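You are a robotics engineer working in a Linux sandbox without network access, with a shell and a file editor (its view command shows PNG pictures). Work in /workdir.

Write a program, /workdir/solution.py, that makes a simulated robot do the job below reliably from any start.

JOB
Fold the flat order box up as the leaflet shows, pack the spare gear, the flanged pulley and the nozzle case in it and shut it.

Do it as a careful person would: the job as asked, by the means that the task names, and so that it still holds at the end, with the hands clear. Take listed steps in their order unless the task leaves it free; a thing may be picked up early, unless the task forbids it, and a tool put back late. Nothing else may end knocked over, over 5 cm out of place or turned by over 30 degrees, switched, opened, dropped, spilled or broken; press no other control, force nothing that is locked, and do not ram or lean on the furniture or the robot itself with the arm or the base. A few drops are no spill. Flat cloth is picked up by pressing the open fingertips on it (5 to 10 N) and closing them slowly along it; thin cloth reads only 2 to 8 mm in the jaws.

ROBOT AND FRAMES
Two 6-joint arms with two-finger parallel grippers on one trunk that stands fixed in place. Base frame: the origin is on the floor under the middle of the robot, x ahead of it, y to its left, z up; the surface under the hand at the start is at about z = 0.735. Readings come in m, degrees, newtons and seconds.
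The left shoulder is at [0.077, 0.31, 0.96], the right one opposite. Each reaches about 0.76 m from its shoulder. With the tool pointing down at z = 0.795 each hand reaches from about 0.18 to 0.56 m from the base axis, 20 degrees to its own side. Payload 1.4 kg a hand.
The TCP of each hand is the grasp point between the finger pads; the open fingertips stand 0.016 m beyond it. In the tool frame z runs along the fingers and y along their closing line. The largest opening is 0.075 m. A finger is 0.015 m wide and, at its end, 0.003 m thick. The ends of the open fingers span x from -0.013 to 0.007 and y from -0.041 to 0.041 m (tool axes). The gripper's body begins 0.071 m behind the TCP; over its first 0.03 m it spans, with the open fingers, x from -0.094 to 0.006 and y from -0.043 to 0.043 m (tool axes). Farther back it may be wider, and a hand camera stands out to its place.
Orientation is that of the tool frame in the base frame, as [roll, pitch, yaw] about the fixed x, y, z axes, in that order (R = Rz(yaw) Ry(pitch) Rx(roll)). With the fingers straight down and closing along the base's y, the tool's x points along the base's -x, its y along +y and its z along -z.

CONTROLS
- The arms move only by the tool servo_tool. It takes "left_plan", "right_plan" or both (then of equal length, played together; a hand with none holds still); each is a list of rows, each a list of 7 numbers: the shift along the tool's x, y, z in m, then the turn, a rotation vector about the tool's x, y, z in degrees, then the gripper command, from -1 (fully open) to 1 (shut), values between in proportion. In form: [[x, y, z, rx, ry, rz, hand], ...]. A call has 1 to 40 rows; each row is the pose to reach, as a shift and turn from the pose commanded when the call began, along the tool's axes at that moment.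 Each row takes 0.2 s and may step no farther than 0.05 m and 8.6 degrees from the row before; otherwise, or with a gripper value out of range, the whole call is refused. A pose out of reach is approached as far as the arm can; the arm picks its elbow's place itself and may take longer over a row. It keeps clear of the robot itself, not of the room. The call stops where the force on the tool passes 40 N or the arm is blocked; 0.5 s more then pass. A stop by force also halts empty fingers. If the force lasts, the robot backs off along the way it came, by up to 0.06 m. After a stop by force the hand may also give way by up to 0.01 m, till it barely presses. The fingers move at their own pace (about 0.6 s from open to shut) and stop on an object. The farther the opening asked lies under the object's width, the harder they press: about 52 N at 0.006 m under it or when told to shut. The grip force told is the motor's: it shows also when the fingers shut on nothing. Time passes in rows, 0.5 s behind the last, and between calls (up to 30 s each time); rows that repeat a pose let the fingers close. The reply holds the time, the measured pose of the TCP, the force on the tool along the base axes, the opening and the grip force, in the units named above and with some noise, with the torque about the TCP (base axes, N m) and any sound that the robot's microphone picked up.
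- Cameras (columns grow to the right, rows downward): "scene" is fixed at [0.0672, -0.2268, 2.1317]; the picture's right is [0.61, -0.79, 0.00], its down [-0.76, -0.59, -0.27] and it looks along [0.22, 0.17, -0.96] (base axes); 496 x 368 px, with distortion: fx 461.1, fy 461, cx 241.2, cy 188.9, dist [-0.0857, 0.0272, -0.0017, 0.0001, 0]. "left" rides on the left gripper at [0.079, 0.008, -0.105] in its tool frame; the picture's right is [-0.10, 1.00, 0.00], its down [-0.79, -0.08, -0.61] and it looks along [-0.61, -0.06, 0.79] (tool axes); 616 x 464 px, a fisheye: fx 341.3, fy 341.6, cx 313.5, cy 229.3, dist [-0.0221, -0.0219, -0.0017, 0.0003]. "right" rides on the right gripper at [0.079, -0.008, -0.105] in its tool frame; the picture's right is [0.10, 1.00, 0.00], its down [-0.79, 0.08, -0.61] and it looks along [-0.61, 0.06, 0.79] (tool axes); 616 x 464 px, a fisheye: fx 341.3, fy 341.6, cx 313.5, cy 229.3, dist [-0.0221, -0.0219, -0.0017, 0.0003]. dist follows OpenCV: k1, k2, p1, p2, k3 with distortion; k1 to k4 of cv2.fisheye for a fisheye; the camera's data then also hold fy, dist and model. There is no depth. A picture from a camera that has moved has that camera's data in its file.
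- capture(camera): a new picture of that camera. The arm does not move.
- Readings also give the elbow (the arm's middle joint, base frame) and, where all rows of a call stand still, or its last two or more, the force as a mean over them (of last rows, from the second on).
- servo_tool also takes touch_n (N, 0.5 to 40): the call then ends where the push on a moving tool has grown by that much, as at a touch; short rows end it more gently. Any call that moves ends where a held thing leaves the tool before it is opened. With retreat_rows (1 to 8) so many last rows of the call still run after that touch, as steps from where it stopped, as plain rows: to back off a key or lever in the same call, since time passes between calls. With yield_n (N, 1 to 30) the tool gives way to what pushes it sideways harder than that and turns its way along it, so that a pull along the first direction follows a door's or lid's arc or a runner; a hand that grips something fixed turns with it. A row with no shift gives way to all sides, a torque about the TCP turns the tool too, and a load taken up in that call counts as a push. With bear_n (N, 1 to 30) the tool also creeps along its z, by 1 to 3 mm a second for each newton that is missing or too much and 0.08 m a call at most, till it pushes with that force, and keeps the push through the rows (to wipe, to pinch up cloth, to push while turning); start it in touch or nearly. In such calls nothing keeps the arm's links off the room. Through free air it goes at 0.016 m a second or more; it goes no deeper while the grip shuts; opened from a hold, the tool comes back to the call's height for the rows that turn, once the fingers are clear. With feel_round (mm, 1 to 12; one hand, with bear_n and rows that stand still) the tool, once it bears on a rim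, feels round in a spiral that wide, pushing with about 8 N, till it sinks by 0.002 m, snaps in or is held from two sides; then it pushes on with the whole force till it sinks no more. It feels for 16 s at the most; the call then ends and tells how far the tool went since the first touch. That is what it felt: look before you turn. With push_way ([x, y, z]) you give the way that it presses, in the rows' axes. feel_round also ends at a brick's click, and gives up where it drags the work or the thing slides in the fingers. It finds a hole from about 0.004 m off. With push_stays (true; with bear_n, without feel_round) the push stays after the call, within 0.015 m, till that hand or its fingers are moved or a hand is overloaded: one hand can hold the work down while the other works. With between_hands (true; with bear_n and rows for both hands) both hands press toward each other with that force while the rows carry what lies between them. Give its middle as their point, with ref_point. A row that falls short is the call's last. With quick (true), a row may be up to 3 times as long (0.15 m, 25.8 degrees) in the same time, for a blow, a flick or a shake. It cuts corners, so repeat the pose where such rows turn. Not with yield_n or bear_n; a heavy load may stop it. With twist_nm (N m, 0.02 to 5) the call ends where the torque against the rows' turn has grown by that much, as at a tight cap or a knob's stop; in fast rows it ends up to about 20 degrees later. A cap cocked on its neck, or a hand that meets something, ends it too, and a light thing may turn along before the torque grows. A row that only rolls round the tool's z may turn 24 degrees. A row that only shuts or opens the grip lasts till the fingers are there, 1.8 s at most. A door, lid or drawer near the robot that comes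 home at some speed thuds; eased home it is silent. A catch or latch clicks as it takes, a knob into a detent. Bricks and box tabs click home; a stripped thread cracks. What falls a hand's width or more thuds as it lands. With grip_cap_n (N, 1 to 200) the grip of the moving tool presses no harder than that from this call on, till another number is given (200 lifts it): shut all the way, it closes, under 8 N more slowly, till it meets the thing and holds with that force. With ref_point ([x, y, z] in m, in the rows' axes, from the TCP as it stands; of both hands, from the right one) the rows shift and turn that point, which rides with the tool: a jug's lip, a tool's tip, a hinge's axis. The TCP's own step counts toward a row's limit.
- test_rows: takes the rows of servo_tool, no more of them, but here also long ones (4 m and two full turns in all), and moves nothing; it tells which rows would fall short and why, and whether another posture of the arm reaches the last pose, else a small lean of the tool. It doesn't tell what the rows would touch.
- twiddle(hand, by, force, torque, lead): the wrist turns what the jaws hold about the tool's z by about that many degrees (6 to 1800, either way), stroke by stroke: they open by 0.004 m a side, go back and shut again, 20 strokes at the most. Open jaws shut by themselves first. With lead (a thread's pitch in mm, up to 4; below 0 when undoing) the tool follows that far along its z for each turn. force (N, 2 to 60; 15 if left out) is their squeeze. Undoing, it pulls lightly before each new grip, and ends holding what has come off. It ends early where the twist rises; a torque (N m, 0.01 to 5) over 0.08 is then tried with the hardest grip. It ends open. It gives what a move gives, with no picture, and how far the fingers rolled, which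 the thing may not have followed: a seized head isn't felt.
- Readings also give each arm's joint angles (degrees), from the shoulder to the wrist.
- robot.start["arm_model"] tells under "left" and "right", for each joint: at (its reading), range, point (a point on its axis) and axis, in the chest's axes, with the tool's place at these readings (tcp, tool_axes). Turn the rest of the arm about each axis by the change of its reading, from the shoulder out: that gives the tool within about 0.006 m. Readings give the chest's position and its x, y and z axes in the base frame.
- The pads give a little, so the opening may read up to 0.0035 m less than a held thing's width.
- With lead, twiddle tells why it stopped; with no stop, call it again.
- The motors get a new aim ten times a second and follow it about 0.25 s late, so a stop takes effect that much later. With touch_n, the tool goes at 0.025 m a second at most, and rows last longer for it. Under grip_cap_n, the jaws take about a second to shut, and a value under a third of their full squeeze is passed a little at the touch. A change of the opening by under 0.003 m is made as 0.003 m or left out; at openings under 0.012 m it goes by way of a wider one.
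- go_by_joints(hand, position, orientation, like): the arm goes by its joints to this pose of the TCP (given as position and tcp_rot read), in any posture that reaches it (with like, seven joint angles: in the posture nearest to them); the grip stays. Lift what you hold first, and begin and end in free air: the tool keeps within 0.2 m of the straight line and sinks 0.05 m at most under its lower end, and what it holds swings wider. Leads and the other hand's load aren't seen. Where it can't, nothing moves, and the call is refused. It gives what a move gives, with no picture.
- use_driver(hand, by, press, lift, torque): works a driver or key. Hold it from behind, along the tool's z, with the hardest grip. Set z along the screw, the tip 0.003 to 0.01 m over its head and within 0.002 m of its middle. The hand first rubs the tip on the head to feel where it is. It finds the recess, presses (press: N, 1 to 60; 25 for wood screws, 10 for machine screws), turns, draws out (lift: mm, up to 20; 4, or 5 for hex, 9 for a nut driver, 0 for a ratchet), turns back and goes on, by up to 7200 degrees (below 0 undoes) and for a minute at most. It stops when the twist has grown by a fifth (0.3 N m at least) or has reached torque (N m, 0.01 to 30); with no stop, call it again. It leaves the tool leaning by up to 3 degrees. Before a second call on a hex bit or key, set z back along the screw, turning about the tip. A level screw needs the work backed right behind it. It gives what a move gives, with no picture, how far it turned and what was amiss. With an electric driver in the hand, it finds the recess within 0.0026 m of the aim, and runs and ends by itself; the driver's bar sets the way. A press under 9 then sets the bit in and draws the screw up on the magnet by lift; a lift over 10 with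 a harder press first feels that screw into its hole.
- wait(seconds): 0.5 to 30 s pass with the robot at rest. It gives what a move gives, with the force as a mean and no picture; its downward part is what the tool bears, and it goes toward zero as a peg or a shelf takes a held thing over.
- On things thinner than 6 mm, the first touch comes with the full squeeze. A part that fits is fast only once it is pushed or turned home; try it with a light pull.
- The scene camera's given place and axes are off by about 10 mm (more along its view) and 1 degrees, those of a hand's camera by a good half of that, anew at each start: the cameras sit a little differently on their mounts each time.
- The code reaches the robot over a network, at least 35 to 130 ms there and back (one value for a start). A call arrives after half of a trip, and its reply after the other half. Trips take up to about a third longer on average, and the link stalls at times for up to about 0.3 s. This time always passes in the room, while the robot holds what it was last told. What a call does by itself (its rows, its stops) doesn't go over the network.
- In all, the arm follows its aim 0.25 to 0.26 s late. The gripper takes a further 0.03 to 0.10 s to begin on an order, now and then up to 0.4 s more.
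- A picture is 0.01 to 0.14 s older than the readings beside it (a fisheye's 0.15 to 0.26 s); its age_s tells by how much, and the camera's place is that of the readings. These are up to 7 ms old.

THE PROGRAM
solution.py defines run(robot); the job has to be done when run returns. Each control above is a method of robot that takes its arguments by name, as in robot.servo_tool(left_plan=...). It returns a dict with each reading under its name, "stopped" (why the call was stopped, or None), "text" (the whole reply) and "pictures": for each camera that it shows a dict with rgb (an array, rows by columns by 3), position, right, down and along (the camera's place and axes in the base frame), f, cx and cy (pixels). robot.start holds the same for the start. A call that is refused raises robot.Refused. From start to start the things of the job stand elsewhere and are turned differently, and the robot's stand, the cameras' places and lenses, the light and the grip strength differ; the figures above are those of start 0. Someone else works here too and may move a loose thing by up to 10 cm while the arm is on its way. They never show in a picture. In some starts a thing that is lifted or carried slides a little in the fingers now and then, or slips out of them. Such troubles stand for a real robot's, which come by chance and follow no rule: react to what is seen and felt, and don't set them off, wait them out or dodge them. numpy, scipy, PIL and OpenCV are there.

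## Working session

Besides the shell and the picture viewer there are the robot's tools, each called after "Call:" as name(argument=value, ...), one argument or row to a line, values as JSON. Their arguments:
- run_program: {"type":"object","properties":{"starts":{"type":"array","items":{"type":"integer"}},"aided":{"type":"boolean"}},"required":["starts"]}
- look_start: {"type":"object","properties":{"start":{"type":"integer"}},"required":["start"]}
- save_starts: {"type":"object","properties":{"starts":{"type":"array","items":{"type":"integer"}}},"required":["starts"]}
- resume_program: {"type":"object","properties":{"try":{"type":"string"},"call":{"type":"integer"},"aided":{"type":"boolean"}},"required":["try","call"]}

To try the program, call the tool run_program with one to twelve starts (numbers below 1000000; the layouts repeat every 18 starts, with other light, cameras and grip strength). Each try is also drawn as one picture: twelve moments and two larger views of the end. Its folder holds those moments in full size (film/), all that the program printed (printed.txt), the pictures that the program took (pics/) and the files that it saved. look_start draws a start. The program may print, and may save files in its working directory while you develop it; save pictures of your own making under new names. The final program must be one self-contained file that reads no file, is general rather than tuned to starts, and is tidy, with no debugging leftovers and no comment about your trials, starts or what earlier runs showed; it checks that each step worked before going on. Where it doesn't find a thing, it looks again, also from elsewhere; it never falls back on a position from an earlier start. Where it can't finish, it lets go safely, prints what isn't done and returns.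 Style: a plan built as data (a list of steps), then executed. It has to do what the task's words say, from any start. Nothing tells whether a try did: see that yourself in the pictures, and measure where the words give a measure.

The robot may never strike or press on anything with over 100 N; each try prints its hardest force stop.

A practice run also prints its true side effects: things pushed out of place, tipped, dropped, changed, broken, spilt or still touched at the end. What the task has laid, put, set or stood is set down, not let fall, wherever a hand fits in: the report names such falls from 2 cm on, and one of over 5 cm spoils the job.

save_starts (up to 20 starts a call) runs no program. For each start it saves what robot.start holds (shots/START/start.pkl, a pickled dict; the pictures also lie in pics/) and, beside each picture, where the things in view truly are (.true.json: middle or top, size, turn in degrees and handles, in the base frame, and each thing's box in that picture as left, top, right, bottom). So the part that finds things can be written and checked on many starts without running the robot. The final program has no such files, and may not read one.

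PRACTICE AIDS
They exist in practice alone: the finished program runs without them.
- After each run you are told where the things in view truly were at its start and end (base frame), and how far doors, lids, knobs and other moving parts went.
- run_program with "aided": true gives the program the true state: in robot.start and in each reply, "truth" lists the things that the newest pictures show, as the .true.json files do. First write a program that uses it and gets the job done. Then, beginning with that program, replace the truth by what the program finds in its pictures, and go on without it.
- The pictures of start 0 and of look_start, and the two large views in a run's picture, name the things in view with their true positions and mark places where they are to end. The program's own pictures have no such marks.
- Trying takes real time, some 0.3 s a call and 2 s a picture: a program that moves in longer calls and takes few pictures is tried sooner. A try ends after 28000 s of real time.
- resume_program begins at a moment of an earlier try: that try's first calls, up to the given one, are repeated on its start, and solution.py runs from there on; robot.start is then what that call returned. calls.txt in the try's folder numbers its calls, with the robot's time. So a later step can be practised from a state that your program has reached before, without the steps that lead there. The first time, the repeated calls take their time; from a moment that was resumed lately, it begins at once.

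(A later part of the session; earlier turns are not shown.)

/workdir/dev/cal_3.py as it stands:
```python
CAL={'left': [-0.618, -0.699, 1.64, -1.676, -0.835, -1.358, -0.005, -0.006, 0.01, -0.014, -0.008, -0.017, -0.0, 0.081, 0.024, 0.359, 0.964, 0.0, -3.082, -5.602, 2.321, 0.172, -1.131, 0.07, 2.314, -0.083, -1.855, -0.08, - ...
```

```bash
cd /workdir; ls dev runs | head -120; wc -l dev/*.py; cat dev/a_geom.py
```

```text
dev:
a_geom.py
an1.py
avg.npy
avg.py
b_ctrl.py
c_dev.py
cal3.py
cal_12.pkl
cal_3.pkl
cal_3.py
cal_7.pkl
cam.py
crop.py
dry.py
e_ops.py
env.py
fit0.py
fr.py
kfit.py
kin.py
l.sh
lib0.py
m.sh
mk.sh
mont.py
p1.py
p10.py
p2.py
p3.py
p4.py
p5.py
p6.py
p7.py
p8.py
p9.py
plot.py
r.sh
s1.py
tips.py
tools.py

runs:
002_start3
003_start3
004_start3
005_start3
006_start3
007_start3
008_start3
009_start3
010_start3
011_start3
012_start12
012_start3
012_start7
013_start3
014_start3
015_start3
016_start3
017_start3
018_start3
019_start3
020_start3
021_start3
022_start3
023_start3
024_start3
025_start3
026_start3
027_start3
028_start3
029_start3
030_start3
031_start3
032_start3
033_start3
034_start3
035_start3
036_start3
037_start3
038_start3
039_start3
040_start3
041_start3
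042_start3
043_start3
  305 dev/a_geom.py
   16 dev/an1.py
   31 dev/avg.py
  179 dev/b_ctrl.py
   75 dev/c_dev.py
   37 dev/cal3.py
    1 dev/cal_3.py
   22 dev/cam.py
   14 dev/crop.py
   30 dev/dry.py
  128 dev/e_ops.py
    4 dev/env.py
   82 dev/fit0.py
   15 dev/fr.py
   47 dev/kfit.py
   33 dev/kin.py
   73 dev/lib0.py
   16 dev/mont.py
   18 dev/p1.py
   23 dev/p10.py
   36 dev/p2.py
   32 dev/p3.py
   22 dev/p4.py
   22 dev/p5.py
   23 dev/p6.py
   25 dev/p7.py
   17 dev/p8.py
    2 dev/p9.py
   18 dev/plot.py
   11 dev/s1.py
   22 dev/tips.py
   96 dev/tools.py
 1475 total
import re

import cv2
import numpy as np
from scipy.ndimage import gaussian_filter1d
from scipy.spatial.transform import Rotation

TABLE = 0.735
HANDS = ('left', 'right')
X, Y, Z = np.eye(3)
MM = 1e-3


# ---------------------------------------------------------------- geometry

def unit(v):
    return v / np.linalg.norm(v, axis=-1, keepdims=True)


def turn(axis, degrees):
    """Rotation matrix about a unit axis."""
    x, y, z = axis
    k = np.array([[0, -z, y], [z, 0, -x], [-y, x, 0]])
    a = np.radians(degrees)
    return np.eye(3) + np.sin(a) * k + (1 - np.cos(a)) * k @ k


def from_vector(w):
    size = np.linalg.norm(w)
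    return turn(w / size, size) if size > 1e-12 else np.eye(3)


def to_vector(rot):
    w = np.array([rot[2, 1] - rot[1, 2], rot[0, 2] - rot[2, 0], rot[1, 0] - rot[0, 1]]) / 2
    sine, cosine = np.linalg.norm(w), (np.trace(rot) - 1) / 2
    if cosine < -0.99:
        return Rotation.from_matrix(rot).as_rotvec(degrees=True)
    return w * np.degrees(np.arctan2(sine, cosine)) / max(sine, 1e-12)


def heading(v):
    return np.degrees(np.arctan2(v[1], v[0]))


def wrap(degrees):
    return (degrees + 180) % 360 - 180


def attitude(bearing, tilt=0, roll=0):
    """Tool axes: fingers down, then rolled, then tilted so that they point toward the bearing."""
    return turn(Z, bearing) @ turn(Y, -tilt) @ np.diag([-1.0, 1, -1]) @ turn(Z, roll)


# ---------------------------------------------------------------- the arms

JOINTS = [0, 1, 3, 4, 5, 6]
TIP = np.array([0, 0, 0.016])
WRIST, WRIST_LINK = np.array([-0.044, 0, -0.182]), 0.074
BULK = np.array([[79, 0, -125, 26], [-44, 0, -182, 36], [-84, 35, -100, 12], [-84, -35, -100, 12],
                 [0, 35, -100, 12], [0, -35, -100, 12]]) * MM
TRUNK_FRONT, TRUNK_TOP = 0.17, 0.9
OPEN = 0.075
STIFFNESS = np.radians([80, 80, 80, 10, 10, 10])
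FRICTION = np.array([0.15, 0.55, 0.3, 0.33, 0.3, 0.25])

# What the readings leave out, per arm: mean and spread of each group of errors.
ERRORS = {
    'zero': ([0] * 6, [0.8, 1, 1.2, 2.5, 2.5, 2.5]),
    'play': ([0] * 6, [0.08, 0.1, 0.12, 0.25, 0.25, 0.3]),
    'sag': ([0, 0.1, 0.04, 0.4, 0.3, 0], [1e-4, 0.04, 0.08, 0.4, 0.6, 1e-4]),
    'base shift': ([0] * 3, [7, 5, 3]),
    'base turn': ([0.2, -1, 0], [0.4, 0.6, 0.3]),
    'lens shift': ([0] * 3, [4, 4, 4]),
    'lens turn': ([0] * 3, [0.6, 0.6, 0.6]),
}
ERROR_MEAN, ERROR_SPREAD = (np.concatenate(part) for part in zip(*ERRORS.values()))
ZERO, PLAY, SAG, BASE_SHIFT, BASE_TURN, LENS_SHIFT, LENS_TURN = (
    slice(end - len(mean), end) for (mean, _), end in
    zip(ERRORS.values(), np.cumsum([len(mean) for mean, _ in ERRORS.values()])))


def read_pose(reply, hand):
    rot = Rotation.from_euler('xyz', reply[hand + '_tcp_rot'], degrees=True).as_matrix()
    return np.array(reply[hand + '_position']), rot


def lens_pose(picture):
    axes = np.array([picture['right'], picture['down'], picture['along']]).T
    return np.array(picture['position']), Rotation.from_matrix(axes).as_matrix()


class Arm:
    """Kinematics of one arm, as read and as corrected by the estimated errors."""

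    def __init__(self, start, hand):
        model = start['arm_model'][hand]
        origin, axes = np.array(start['chest position']), np.array(start['chest axes']).T
        self.home = np.array(model['at'])[JOINTS]
        self.low, self.high = np.array(model['range'])[JOINTS].T
        self.points = np.array(model['point'])[JOINTS] @ axes.T + origin
        self.axes = unit(np.array(model['axis'])[JOINTS] @ axes.T)
        self.tcp = axes @ model['tcp'] + origin
        self.rot = Rotation.from_matrix(axes @ np.array(model['tool_axes']).T).as_matrix()
        place, rot = lens_pose(start['pictures'][hand])
        self.mount = self.rot.T @ (place - self.tcp), self.rot.T @ rot
        self.errors = ERROR_MEAN.copy()
        self.offsets = np.r_[(self.home - self.plane_angles(self.tcp + self.rot @ TIP, self.rot, np.zeros(6)))[:5], 0]

    def chain(self, q):
        """TCP, tool axes, and a point on each joint's axis with its direction."""
        rot, shift, points, axes = np.eye(3), np.zeros(3), [], []
        for point, axis, angle in zip(self.points, self.axes, q - self.home):
            points.append(rot @ point + shift)
            axes.append(rot @ axis)
            rot = rot @ turn(axis, angle)
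            shift = points[-1] - rot @ point
        return rot @ self.tcp + shift, rot @ self.rot, np.array(points), np.array(axes)

    def torque(self, q, force=None):
        """Torque on the joints from the arm's weight, or from a force and a moment at the fingertips."""
        tcp, rot, points, axes = self.chain(q)
        if force is not None:
            return np.hstack([np.cross(axes, tcp + rot @ TIP - points), axes]) @ force
        centres = np.array([points[0], points[1:3].mean(0), points[2:4].mean(0), points[4], points[5],
                            tcp + rot @ [-0.035, 0, -0.1]])
        weights = -9.81 * np.array([0, 1.47, 0.98, 0.47, 0.4, 0.6])
        levers = np.array([weights[j:] @ (centres[j:] - points[j]) for j in range(6)])
        return (axes * np.cross(levers, Z)).sum(1)

    def load(self, q, force):
        """Torque on the joints from the arm's weight while the fingertips exert a force."""
        return self.torque(q) - self.torque(q, force)

    def true_pose(self, q, errors=None, load=None):
        """Where the point between the fingertips really is, and the tool's axes."""
        e = self.errors if errors is None else errors
        load = self.torque(q) if load is None else load
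        tcp, rot = self.chain(q + e[ZERO] + e[PLAY] + e[SAG] * load)[:2]
        lean, foot = from_vector(e[BASE_TURN]), self.points[0]
        return lean @ (tcp + rot @ TIP - foot) + foot + e[BASE_SHIFT] * MM, lean @ rot

    def true_mount(self, errors=None):
        """The camera's place and axes in the tool frame, from the point between the fingertips."""
        e = self.errors if errors is None else errors
        return self.mount[0] - TIP + e[LENS_SHIFT] * MM, self.mount[1] @ from_vector(e[LENS_TURN])

    def solve(self, place, rot, q):
        """Joint angles for a TCP pose as read, and how far they miss it."""
        for _ in range(40):
            tcp, now, points, axes = self.chain(q)
            miss = np.r_[place - tcp, 0.2 * np.radians(to_vector(rot @ now.T))]
            if np.linalg.norm(miss) < 1e-5:
                break
            jac = np.hstack([np.cross(axes, tcp - points), 0.2 * axes])
            step = np.degrees(np.linalg.solve(jac @ jac.T + 1e-5 * np.eye(6), jac @ miss))
            q = np.clip(q + step * min(1, 20 / np.abs(step).max()), self.low - 8, self.high + 8)
        return q, np.linalg.norm(miss)

    def posture(self, tip, rot):
        """Joint angles, in closed form and with the elbow up, for a fingertip pose; None if it is out of reach."""
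        return self.plane_angles(tip, rot, self.offsets)

    def plane_angles(self, tip, rot, offsets):
        foot, shoulder, elbow, wrist = self.points[:4]
        centre = tip + rot @ WRIST
        bearing = heading(centre - foot)
        ahead, aside, up = turn(Z, -bearing) @ rot[:, 2]
        pitch = np.arctan2(ahead, -up)
        out = np.hypot(*(centre - foot)[:2]) - np.hypot(*(shoulder - foot)[:2]) - WRIST_LINK * np.sin(pitch)
        high = centre[2] - shoulder[2] + WRIST_LINK * np.cos(pitch)
        upper, fore, span = np.linalg.norm(elbow - shoulder), np.linalg.norm(wrist - elbow), np.hypot(out, high)
        if not 0.08 < span < upper + fore - 0.003:
            return None
        rise = np.arctan2(high, out) + np.arccos((upper ** 2 + span ** 2 - fore ** 2) / (2 * upper * span))
        bend = np.arccos((span ** 2 - upper ** 2 - fore ** 2) / (2 * upper * fore))
        side = np.sign(self.axes[0, 2])
        q = np.r_[side * bearing, np.degrees([-rise, bend, rise - bend - pitch, -side * np.arcsin(aside)]), 0] + offsets
        rest = self.chain(q)[1].T @ rot
        q[5] += heading(rest[:, 0]) * np.sign(self.axes[5] @ self.rot[:, 2])
        return q

    def ease(self, tip, rot):
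        """What a pose leaves to the nearest joint limit in degrees, or to the trunk or the table in mm."""
        q = self.posture(tip, rot)
        if q is None:
            return -99
        centres = np.vstack([tip + BULK[:, :3] @ rot.T, self.chain(q)[2][3]])
        ahead, _, above = centres.T - np.r_[BULK[:, 3], 0.04]
        room = min(np.maximum(ahead - TRUNK_FRONT, above - TRUNK_TOP).min(), 3 * (above.min() - TABLE) + 0.015)
        return min((q - self.low).min(), (self.high - q).min(), q[2] - 25, room / MM)

    def solve_true(self, tip, rot, q, force=np.zeros(6)):
        """Joint readings at which the fingertips really have this pose, and how far they miss it."""
        e = self.errors
        lean, foot = from_vector(e[BASE_TURN]), self.points[0]
        rot = lean.T @ rot
        place = lean.T @ (tip - foot - e[BASE_SHIFT] * MM) + foot - rot @ TIP
        real, miss = self.solve(place, rot, q + e[ZERO])
        return real - e[ZERO] - e[PLAY] - e[SAG] * self.load(real, force), miss


# ---------------------------------------------------------------- the box

CARD = 3.0


def mirrored(half):
    return half + [(-x, y) for x, y in reversed(half)]


def box_panels():
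    """name: (parent, a point on the crease, the way the flat panel extends from it, outline), in mm.

    The box's frame lies under the middle of its floor, x toward its right side and y toward its lid.
    """
    panels = {
        'floor': (None, (0, 0), (0, 1), mirrored([(91.5, -76.5), (91.5, 76.5)])),
        'front': ('floor', (0, -76.5), (0, -1), mirrored([(93, -124.5), (93, -76.5)])),
        'top': ('front', (0, -124.5), (0, -1), mirrored([(89.5, -131.5), (89.5, -124.5)])),
        'inner': ('top', (0, -131.5), (0, -1), mirrored([(33, -177.7), (34, -181.5), (68, -181.5), (69, -177.7),
                                                         (86.5, -177.7), (89.5, -131.5)])),
        'back': ('floor', (0, 76.5), (0, 1), mirrored([(91.4, 76.5), (91.4, 124.5)])),
        'lid': ('back', (0, 124.5), (0, 1), mirrored([(87, 124.5), (87, 266.3)])),
        'flap': ('lid', (0, 266.3), (0, 1), mirrored([(81, 266.3), (70, 305.5)])),
    }
    for side, s in (('right', 1), ('left', -1)):
        for name, (parent, (px, py), (dx, dy), outline) in {
            'side': ('floor', (91.5, 0), (1, 0), [(91.5, -73), (139.4, -73), (139.4, 73.4), (91.5, 73.4)]),
            'front ear': (side + ' side', (117, -73), (0, -1),
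                          [(95.3, -132.4), (128, -132.4), (138.2, -113), (138.2, -73), (95.3, -73)]),
            'back ear': (side + ' side', (116, 73.4), (0, 1),
                         [(94.1, 73.4), (137.3, 73.4), (137.3, 110), (126.5, 129.5), (94.1, 129.5)]),
            'wing': ('lid', (87, 195), (1, 0), [(87, 132), (97, 135), (107, 144), (117, 159), (125.6, 175),
                                                (125.6, 244), (87, 258.5)]),
        }.items():
            panels[side + ' ' + name] = (parent, (s * px, py), (s * dx, dy), [(s * x, y) for x, y in outline][::s])
    return panels


PANELS = box_panels()
CREASES = list(PANELS)[1:]


class Box:
    """The box's place on the table and the angles of its creases."""

    def __init__(self, state):
        self.state = np.array(state, float)
        self.origin = np.array([state[0] * MM, state[1] * MM, TABLE])
        self.yaw = state[2]
        self.rot = turn(Z, self.yaw)
        self.angle = dict(zip(CREASES, state[3:]))
        self.frames = {'floor': (self.rot, self.origin)}
        for name in CREASES:
            parent, (px, py), (dx, dy), _ = PANELS[name]
            rot, shift = self.frames[parent]
            pivot = np.array([px, py, CARD / 2]) * MM
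            folded = rot @ turn((dy, -dx, 0), self.angle[name])
            self.frames[name] = folded, shift + (rot - folded) @ pivot

    def at(self, points, panel='floor'):
        """Base-frame place of points given in mm on the flat blank, riding with a panel."""
        rot, shift = self.frames[panel]
        return np.asarray(points) * MM @ rot.T + shift

    def way(self, direction, panel='floor'):
        return self.frames[panel][0] @ direction

    def local(self, points, panel='floor'):
        rot, shift = self.frames[panel]
        return (points - shift) @ rot / MM

    def bent(self, angles):
        return Box(np.r_[self.state[:3], [angles.get(name, self.angle[name]) for name in CREASES]])


# ---------------------------------------------------------------- cameras

def project(picture, points):
    """Pixels of points given in the camera's own axes."""
    k = picture['dist']
    if picture['model'] == 'fisheye':
        radius = np.hypot(points[..., 0], points[..., 1]) + 1e-12
        angle = np.minimum(np.arctan2(radius, points[..., 2]), 1.4)
        a2 = angle * angle
        scale = angle * (1 + a2 * (k[0] + a2 * (k[1] + a2 * (k[2] + a2 * k[3])))) / radius
        x, y = points[..., 0] * scale, points[..., 1] * scale
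    else:
        a, b = points[..., 0] / points[..., 2], points[..., 1] / points[..., 2]
        r2 = a * a + b * b
        gain = 1 + r2 * (k[0] + r2 * (k[1] + r2 * k[4]))
        x = a * gain + 2 * k[2] * a * b + k[3] * (r2 + 2 * a * a)
        y = b * gain + k[2] * (r2 + 2 * b * b) + 2 * k[3] * a * b
    return np.stack([picture['f'] * x + picture['cx'], picture['fy'] * y + picture['cy']], -1)


def sight_lines(picture, pixels):
    """Directions, in a hand camera's own axes, of its pixels."""
    k = picture['dist']
    x, y = (pixels[..., 0] - picture['cx']) / picture['f'], (pixels[..., 1] - picture['cy']) / picture['fy']
    angle = bent = np.hypot(x, y) + 1e-12
    for _ in range(8):
        a2 = angle * angle
        angle = bent / (1 + a2 * (k[0] + a2 * (k[1] + a2 * (k[2] + a2 * k[3]))))
    return np.stack([x / bent * np.sin(angle), y / bent * np.sin(angle), np.cos(angle)], -1)
```

```bash
cd /workdir; cat dev/b_ctrl.py dev/c_dev.py; cat dev/m.sh dev/r.sh dev/l.sh
```

```text
# ---------------------------------------------------------------- moving

class Trouble(Exception):
    """A step could not be done."""


class Way:
    """A pose to pass through. What is left out stays as it was.

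    tip is the point between the fingertips, force what they are to exert, pace the longest step of a row.
    """

    def __init__(self, tip=None, rot=None, width=None, force=None, moment=(0, 0, 0), pace=0.02, spin=6.0, rows=1):
        self.tip, self.rot, self.width = tip, rot, width
        self.force = None if force is None else np.r_[force, moment]
        self.pace, self.spin, self.rows = pace, spin, rows


class Hand:
    """One arm with its aim, the command that brings it there, and its last readings."""

    def __init__(self, start, name):
        self.name, self.arm = name, Arm(start, name)
        self.q = self.arm.home
        self.sense(start)
        self.width = OPEN
        self.rest(start)

    def sense(self, reply):
        self.q = self.arm.solve(*read_pose(reply, self.name), np.array(reply[self.name + '_joint angles'])[JOINTS])[0]
        self.gap = reply[self.name + '_gripper_width']

    def rest(self, reply):
        """Take the measured pose as the commanded one."""
        self.command, self.sent = read_pose(reply, self.name), self.q
        self.aim, self.drift, self.trim, self.force = self.q, np.zeros(6), np.zeros(6), np.zeros(6)
        self.tip, self.rot = self.arm.true_pose(self.q)

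    def pose(self):
        return self.arm.true_pose(self.q, load=self.arm.load(self.q, self.force))

    def push(self):
        """The force that the fingertips exert, as the joints' lag tells it."""
        jac = np.array([self.arm.torque(self.q, axis) for axis in np.eye(6)[:3]]).T
        weight = 1 / (FRICTION * STIFFNESS)
        extra = (self.sent - self.q) * STIFFNESS - self.arm.torque(self.q, self.force)
        return self.force[:3] + np.linalg.lstsq(jac * weight[:, None], extra * weight, rcond=None)[0]

    def trace(self, ways):
        """Rows of (joint aim, opening, force) along straight lines through the ways."""
        rows, q = [], self.aim
        for way in ways:
            start = self.tip, self.rot, self.width, self.force
            tip, rot, width, force = (old if new is None else np.array(new, float) for old, new in
                                      zip(start, (way.tip, way.rot, way.width, way.force)))
            spin = to_vector(rot @ start[1].T)
            count = int(np.ceil(max(way.rows, np.linalg.norm(tip - start[0]) / way.pace,
                                    np.linalg.norm(spin) / way.spin, np.linalg.norm(force - start[3]) / 3)))
            for part in np.arange(1, count + 1) / count:
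                point, effort = start[0] + (tip - start[0]) * part, start[3] + (force - start[3]) * part
                q, miss = self.arm.solve_true(point, from_vector(spin * part) @ start[1], q, effort)
                if miss > 0.002 or np.any(q < self.arm.low) or np.any(q > self.arm.high):
                    raise Trouble('the %s hand cannot reach %s %s' % (self.name, point.round(3), q.round()))
                rows.append((q, start[2] + (width - start[2]) * part, effort))
            self.tip, self.rot, self.width, self.force = tip, rot, width, force
        return rows

    def sweep(self, tip, rot, width):
        """Rows that take the joints evenly to a pose, for long ways through free air."""
        goal = self.arm.posture(tip, rot)
        if goal is None:
            raise Trouble('the %s hand cannot reach %s' % (self.name, tip.round(3)))
        goal = np.clip(self.arm.solve_true(tip, rot, goal)[0], self.arm.low, self.arm.high)
        count = int(np.ceil(max(1, np.abs((goal - self.aim) / [4, 4, 6, 7, 7, 7]).max())))
        rows = [(self.aim + (goal - self.aim) * part, width, np.zeros(6)) for part in np.arange(1, count + 1) / count]
        self.tip, self.rot, self.width, self.force = tip, rot, width, np.zeros(6)
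        return rows

    def route(self, tip, rot, width, height):
        """Rows that rise to a height, cross over and come down to a pose."""
        rows = self.trace([Way(self.tip + Z * max(0, height - self.tip[2]), force=[0, 0, 0], pace=0.03)])
        start, self.aim = self.aim, rows[-1][0]
        rows += self.sweep(tip + Z * max(0, height - tip[2]), rot, width)
        self.aim = rows[-1][0]
        rows += self.trace([Way(tip, pace=0.02)])
        self.aim = start
        return rows

    def commands(self, rows):
        """Joint commands for rows, leading the aim by what friction and the wanted force take."""
        out = []
        for q, width, force in rows:
            step = q - self.aim
            self.drift = np.clip(self.drift + step / 0.15, -1, 1)
            self.trim = self.trim * np.exp(-np.abs(step).max() / 15)
            self.aim = q
            out.append((q + self.drift * FRICTION + self.trim + self.arm.torque(q, force) / STIFFNESS, width))
        return out

    def correct(self):
        """Lead the joints that have come to rest beside their aim a little farther."""
        miss = self.aim - self.q
        way = np.where(np.abs(miss) > [0.08, 0.1, 0.1, 0.15, 0.15, 0.3], np.sign(miss), 0)
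        onward = way * self.drift > 0
        self.trim = self.trim + np.where(onward, 0.8, 0.2) * miss * np.abs(way)
        self.drift = np.where(onward | (way == 0), self.drift, 0.5 * way)


class Rig:
    """Both arms."""

    def __init__(self, robot):
        self.robot = robot
        self.hands = {name: Hand(robot.start, name) for name in HANDS}
        self.left, self.right = self.hands['left'], self.hands['right']
        self.reply = robot.start

    def take(self, reply):
        self.reply = reply
        for hand in self.hands.values():
            hand.sense(reply)

    def send(self, plans, **options):
        """Play joint commands, {hand: [(joints, opening)]}, in as few calls as the limits allow."""
        length = max(map(len, plans.values()))
        plans = {hand: [(hand.sent, plan[0][1])] + plan + plan[-1:] * (length - len(plan))
                 for hand, plan in plans.items()}
        rows = {hand: [] for hand in plans}
        for k in range(length):
            parts = 1
            for hand, plan in plans.items():
                a, b = hand.arm.chain(plan[k][0]), hand.arm.chain(plan[k + 1][0])
                parts = max(parts, np.linalg.norm(a[0] - b[0]) / 0.045, np.linalg.norm(to_vector(a[1].T @ b[1])) / 8)
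            parts = int(np.ceil(parts))
            for hand, plan in plans.items():
                rows[hand] += [(plan[k][0] + (plan[k + 1][0] - plan[k][0]) * part / parts, plan[k + 1][1])
                               for part in range(1, parts + 1)]
        for first in range(0, max(map(len, rows.values())), 40):
            call = {}
            for hand in rows:
                place, axes = hand.command
                call[hand.name + '_plan'] = plan = []
                for hand.sent, width in rows[hand][first:first + 40]:
                    hand.command = tcp, rot = hand.arm.chain(hand.sent)[:2]
                    grip = np.clip(1 - 2 * width / OPEN, -1, 1)
                    plan.append(np.r_[axes.T @ (tcp - place), to_vector(axes.T @ rot), grip].tolist())
            self.take(self.robot.servo_tool(**call, **options))
            why = self.reply['stopped']
            if why and 'left the tool' in why:
                self.slipped = True
                done = first + int(re.search(r'row (\d+)', why).group(1)) - 1
                for hand in rows:
                    hand.command, hand.sent = read_pose(self.reply, hand.name), hand.q
                return Rig.send(self, {hand: rows[hand][done:] for hand in rows}, **options)
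            if why or 'short' in self.reply['text']:
                for hand in rows:
                    hand.rest(self.reply)
                raise Trouble('a move was stopped: %s' % (why or 'it fell short'))

    def move(self, hand, *ways, settle=0, **options):
        self.send({hand: hand.commands(hand.trace(ways))}, **options)
        self.settle(hand, settle)

    def travel(self, hand, tip, rot, width, height=TABLE + 0.085, settle=0):
        self.send({hand: hand.commands(hand.route(np.array(tip), rot, width, height))})
        self.settle(hand, settle)

    def both(self, left, right, **options):
        self.send({hand: hand.commands(hand.trace(ways)) for hand, ways in ((self.left, left), (self.right, right))},
                  **options)

    def settle(self, hand, times, within=0.001):
        for _ in range(times):
            if np.linalg.norm(hand.pose()[0] - hand.tip) < within:
                break
            hand.correct()
            self.send({hand: hand.commands([(hand.aim, hand.width, hand.force)])})


import pickle
np.set_printoptions(precision=1,suppress=True,linewidth=200)
NAMES={'right side':'right side','left side':'left side','front':'front wall','top':'wall top','inner':'inner wall','back':'back wall','lid':'lid','flap':'lid flap','right wing':'right lid wing','left wing':'left lid wing'}
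def truth_box(T,old=None):
    n=lambda k:'flat order box '+NAMES.get(k,k)
    ang=[T[n(k)]['now'] if n(k) in T else 0 for k in CREASES]; b=T['flat order box']
    return Box(np.r_[np.array(b['centre'][:2])*1e3,b['yaw'],ang])
I=lambda v:','.join('%d'%round(x) for x in v)
class Dev(Rig):
    def __init__(s,robot,cal=None):
        s.T={}; s.f=open('log.txt','w'); s.log=[]; s.tag=''
        if RESUME:
            st,s.T,s.seen,n,s.keep=pickle.loads(RESUME); s.robot=robot; robot.n=n; s.reply=robot.start; s.hands={}
            for h in HANDS:
                H=s.hands[h]=Hand.__new__(Hand); H.__dict__.update(st[h][0]); H.arm=Arm.__new__(Arm); H.arm.__dict__.update(st[h][1]); A=H.arm; A.offsets=np.r_[(A.home-A.plane_angles(A.tcp+A.rot@TIP,A.rot,np.zeros(6)))[:5],0]
            s.left,s.right=s.hands['left'],s.hands['right']; return
        Rig.__init__(s,robot); s.note(robot.start); s.keep={}
        if cal:
            for h in HANDS: s.hands[h].arm.errors=np.array(cal[h]); s.hands[h].rest(robot.start)
    def note(s,r):
        t=r.get('truth')
        if t:
            if isinstance(t,dict): t=t.get('things',t)
            s.seen=[x['name'] for x in t]
            for x in t: s.T[x['name']]=x
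    def take(s,r): Rig.take(s,r); s.note(r)
    @property
    def box(s): return getattr(s,'fake',None) or truth_box(s.T)
    def expect(s,b):
        if DRY: s.fake=b
    def say(s,*a): print(*a,file=s.f,flush=True)
    def angles(s):
        ab=lambda n:''.join(w[0] for w in n[15:].split()); b=s.T.get('flat order box',{})
        return ' '.join('%s=%.0f'%(ab(n),t['now']) for n,t in s.T.items() if 'now' in t and n in s.seen and abs(t['now'])>0.9)+s.where(b)
    def where(s,b):
        t=' @%d,%d,%d %d t%d'%(*np.round(np.array(b['centre'])*1e3),b['yaw']%360,b['tilt']); old=getattr(s,'_w',''); s._w=t
        return t if t!=old else ''
    def send(s,plans,**kw):
        try: Rig.send(s,plans,**kw)
        finally:
            b=s.box
            for h in plans:
                t,R=h.pose(); s.tag.startswith('_') or s.say('%s %s'%(s.tag,h.name[0]),I(b.local(t)),'e',I(b.rot.T@(h.tip-t)*1e3),'F',','.join('%.1f'%v for v in b.rot.T@h.push()),'w%.0f'%(h.gap*1e3),s.angles())
                s.log.append((s.tag,h.name,h.aim,h.sent,h.q,h.force))
            odd=[l for l in s.reply['text'].split('\n') if not l.startswith(('left_','right_','chest','time','left joints','right joints','stops so far'))]
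            if odd: s.say('   !!',odd)
    def snap(s,c):
        r=s.robot.capture(camera=c); s.note(r); s.say('snap',c,s.angles()); s.log.append(('snap',c,{h:s.hands[h].q for h in HANDS},r.get('truth'))); return r['pictures'][c]
    def wait(s,t=1): s.take(s.robot.wait(seconds=t)); s.say('wait',s.angles())
    def mark(s,name):
        st={h:({k:v for k,v in H.__dict__.items() if k!='arm'},H.arm.__dict__) for h,H in s.hands.items()}
        pickle.dump((st,s.T,s.seen,s.robot.n,getattr(s,'keep',{})),open('ck_%s.pkl'%name,'wb')); s.say('MARK',name,'call',s.robot.n)
    def done(s): pickle.dump(s.log,open('log.pkl','wb'))
def bearing(hand,p): return heading(p-hand.arm.points[0])
RESUME=None; DRY=False
class Count:
    def __init__(s,r): s.r=r; s.n=0; s.start=r.start; s.Refused=r.Refused
    def __getattr__(s,k):
        def f(**a): s.n+=1; return getattr(s.r,k)(**a)
        return f
def run(robot):
    G=Dev(Count(robot),CAL)
    try: prog(G,G.left,G.right)
    except Trouble as e: G.say('TROUBLE',e); G.snap('scene')
    G.done()
def drag(G,R,target,on=(0,40)):
    G.tag='_drag'; b=G.box; rot=attitude(bearing(R,b.origin),0,0); p=b.at([*on,3])
    G.move(R,Way(p+Z*0.05,rot,0.075),Way(p+Z*0.005,pace=0.01),Way(p,pace=0.003),Way(force=[0,0,-5]))
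    for k in range(8):
        d=np.r_[target,0]-G.box.origin; d[2]=0
        if np.linalg.norm(d)<0.006: break
        G.move(R,Way(R.tip+d*min(1,0.06/np.linalg.norm(d)),force=unit(d)*3+[0,0,-9],pace=0.01),Way(force=[0,0,-9]))
    G.move(R,Way(force=[0,0,0]),Way(R.pose()[0]+Z*0.05))
cd /workdir/dev; cat a_geom.py b_ctrl.py c_dev.py cal_3.py e_ops.py "$@" > ../solution.py
# r.sh RUN MARK files... : build solution.py resuming from a checkpoint
cd /workdir/dev; run=$1; mk=$2; shift; shift; sh m.sh "$@"
python3 - <<P
import glob,pickle
f=glob.glob('/workdir/runs/%03d_*/ck_$mk.pkl'%int('$run'))[0]; b=open(f,'rb').read()
open('/workdir/solution.py','a').write('\nRESUME=%r\n'%b); print(f.split('/')[-2],'call',pickle.loads(b)[3])
P
cd /workdir/runs; d=$(ls -d ${1:-*}* | tail -1); echo $d; cat $d/log.txt
```

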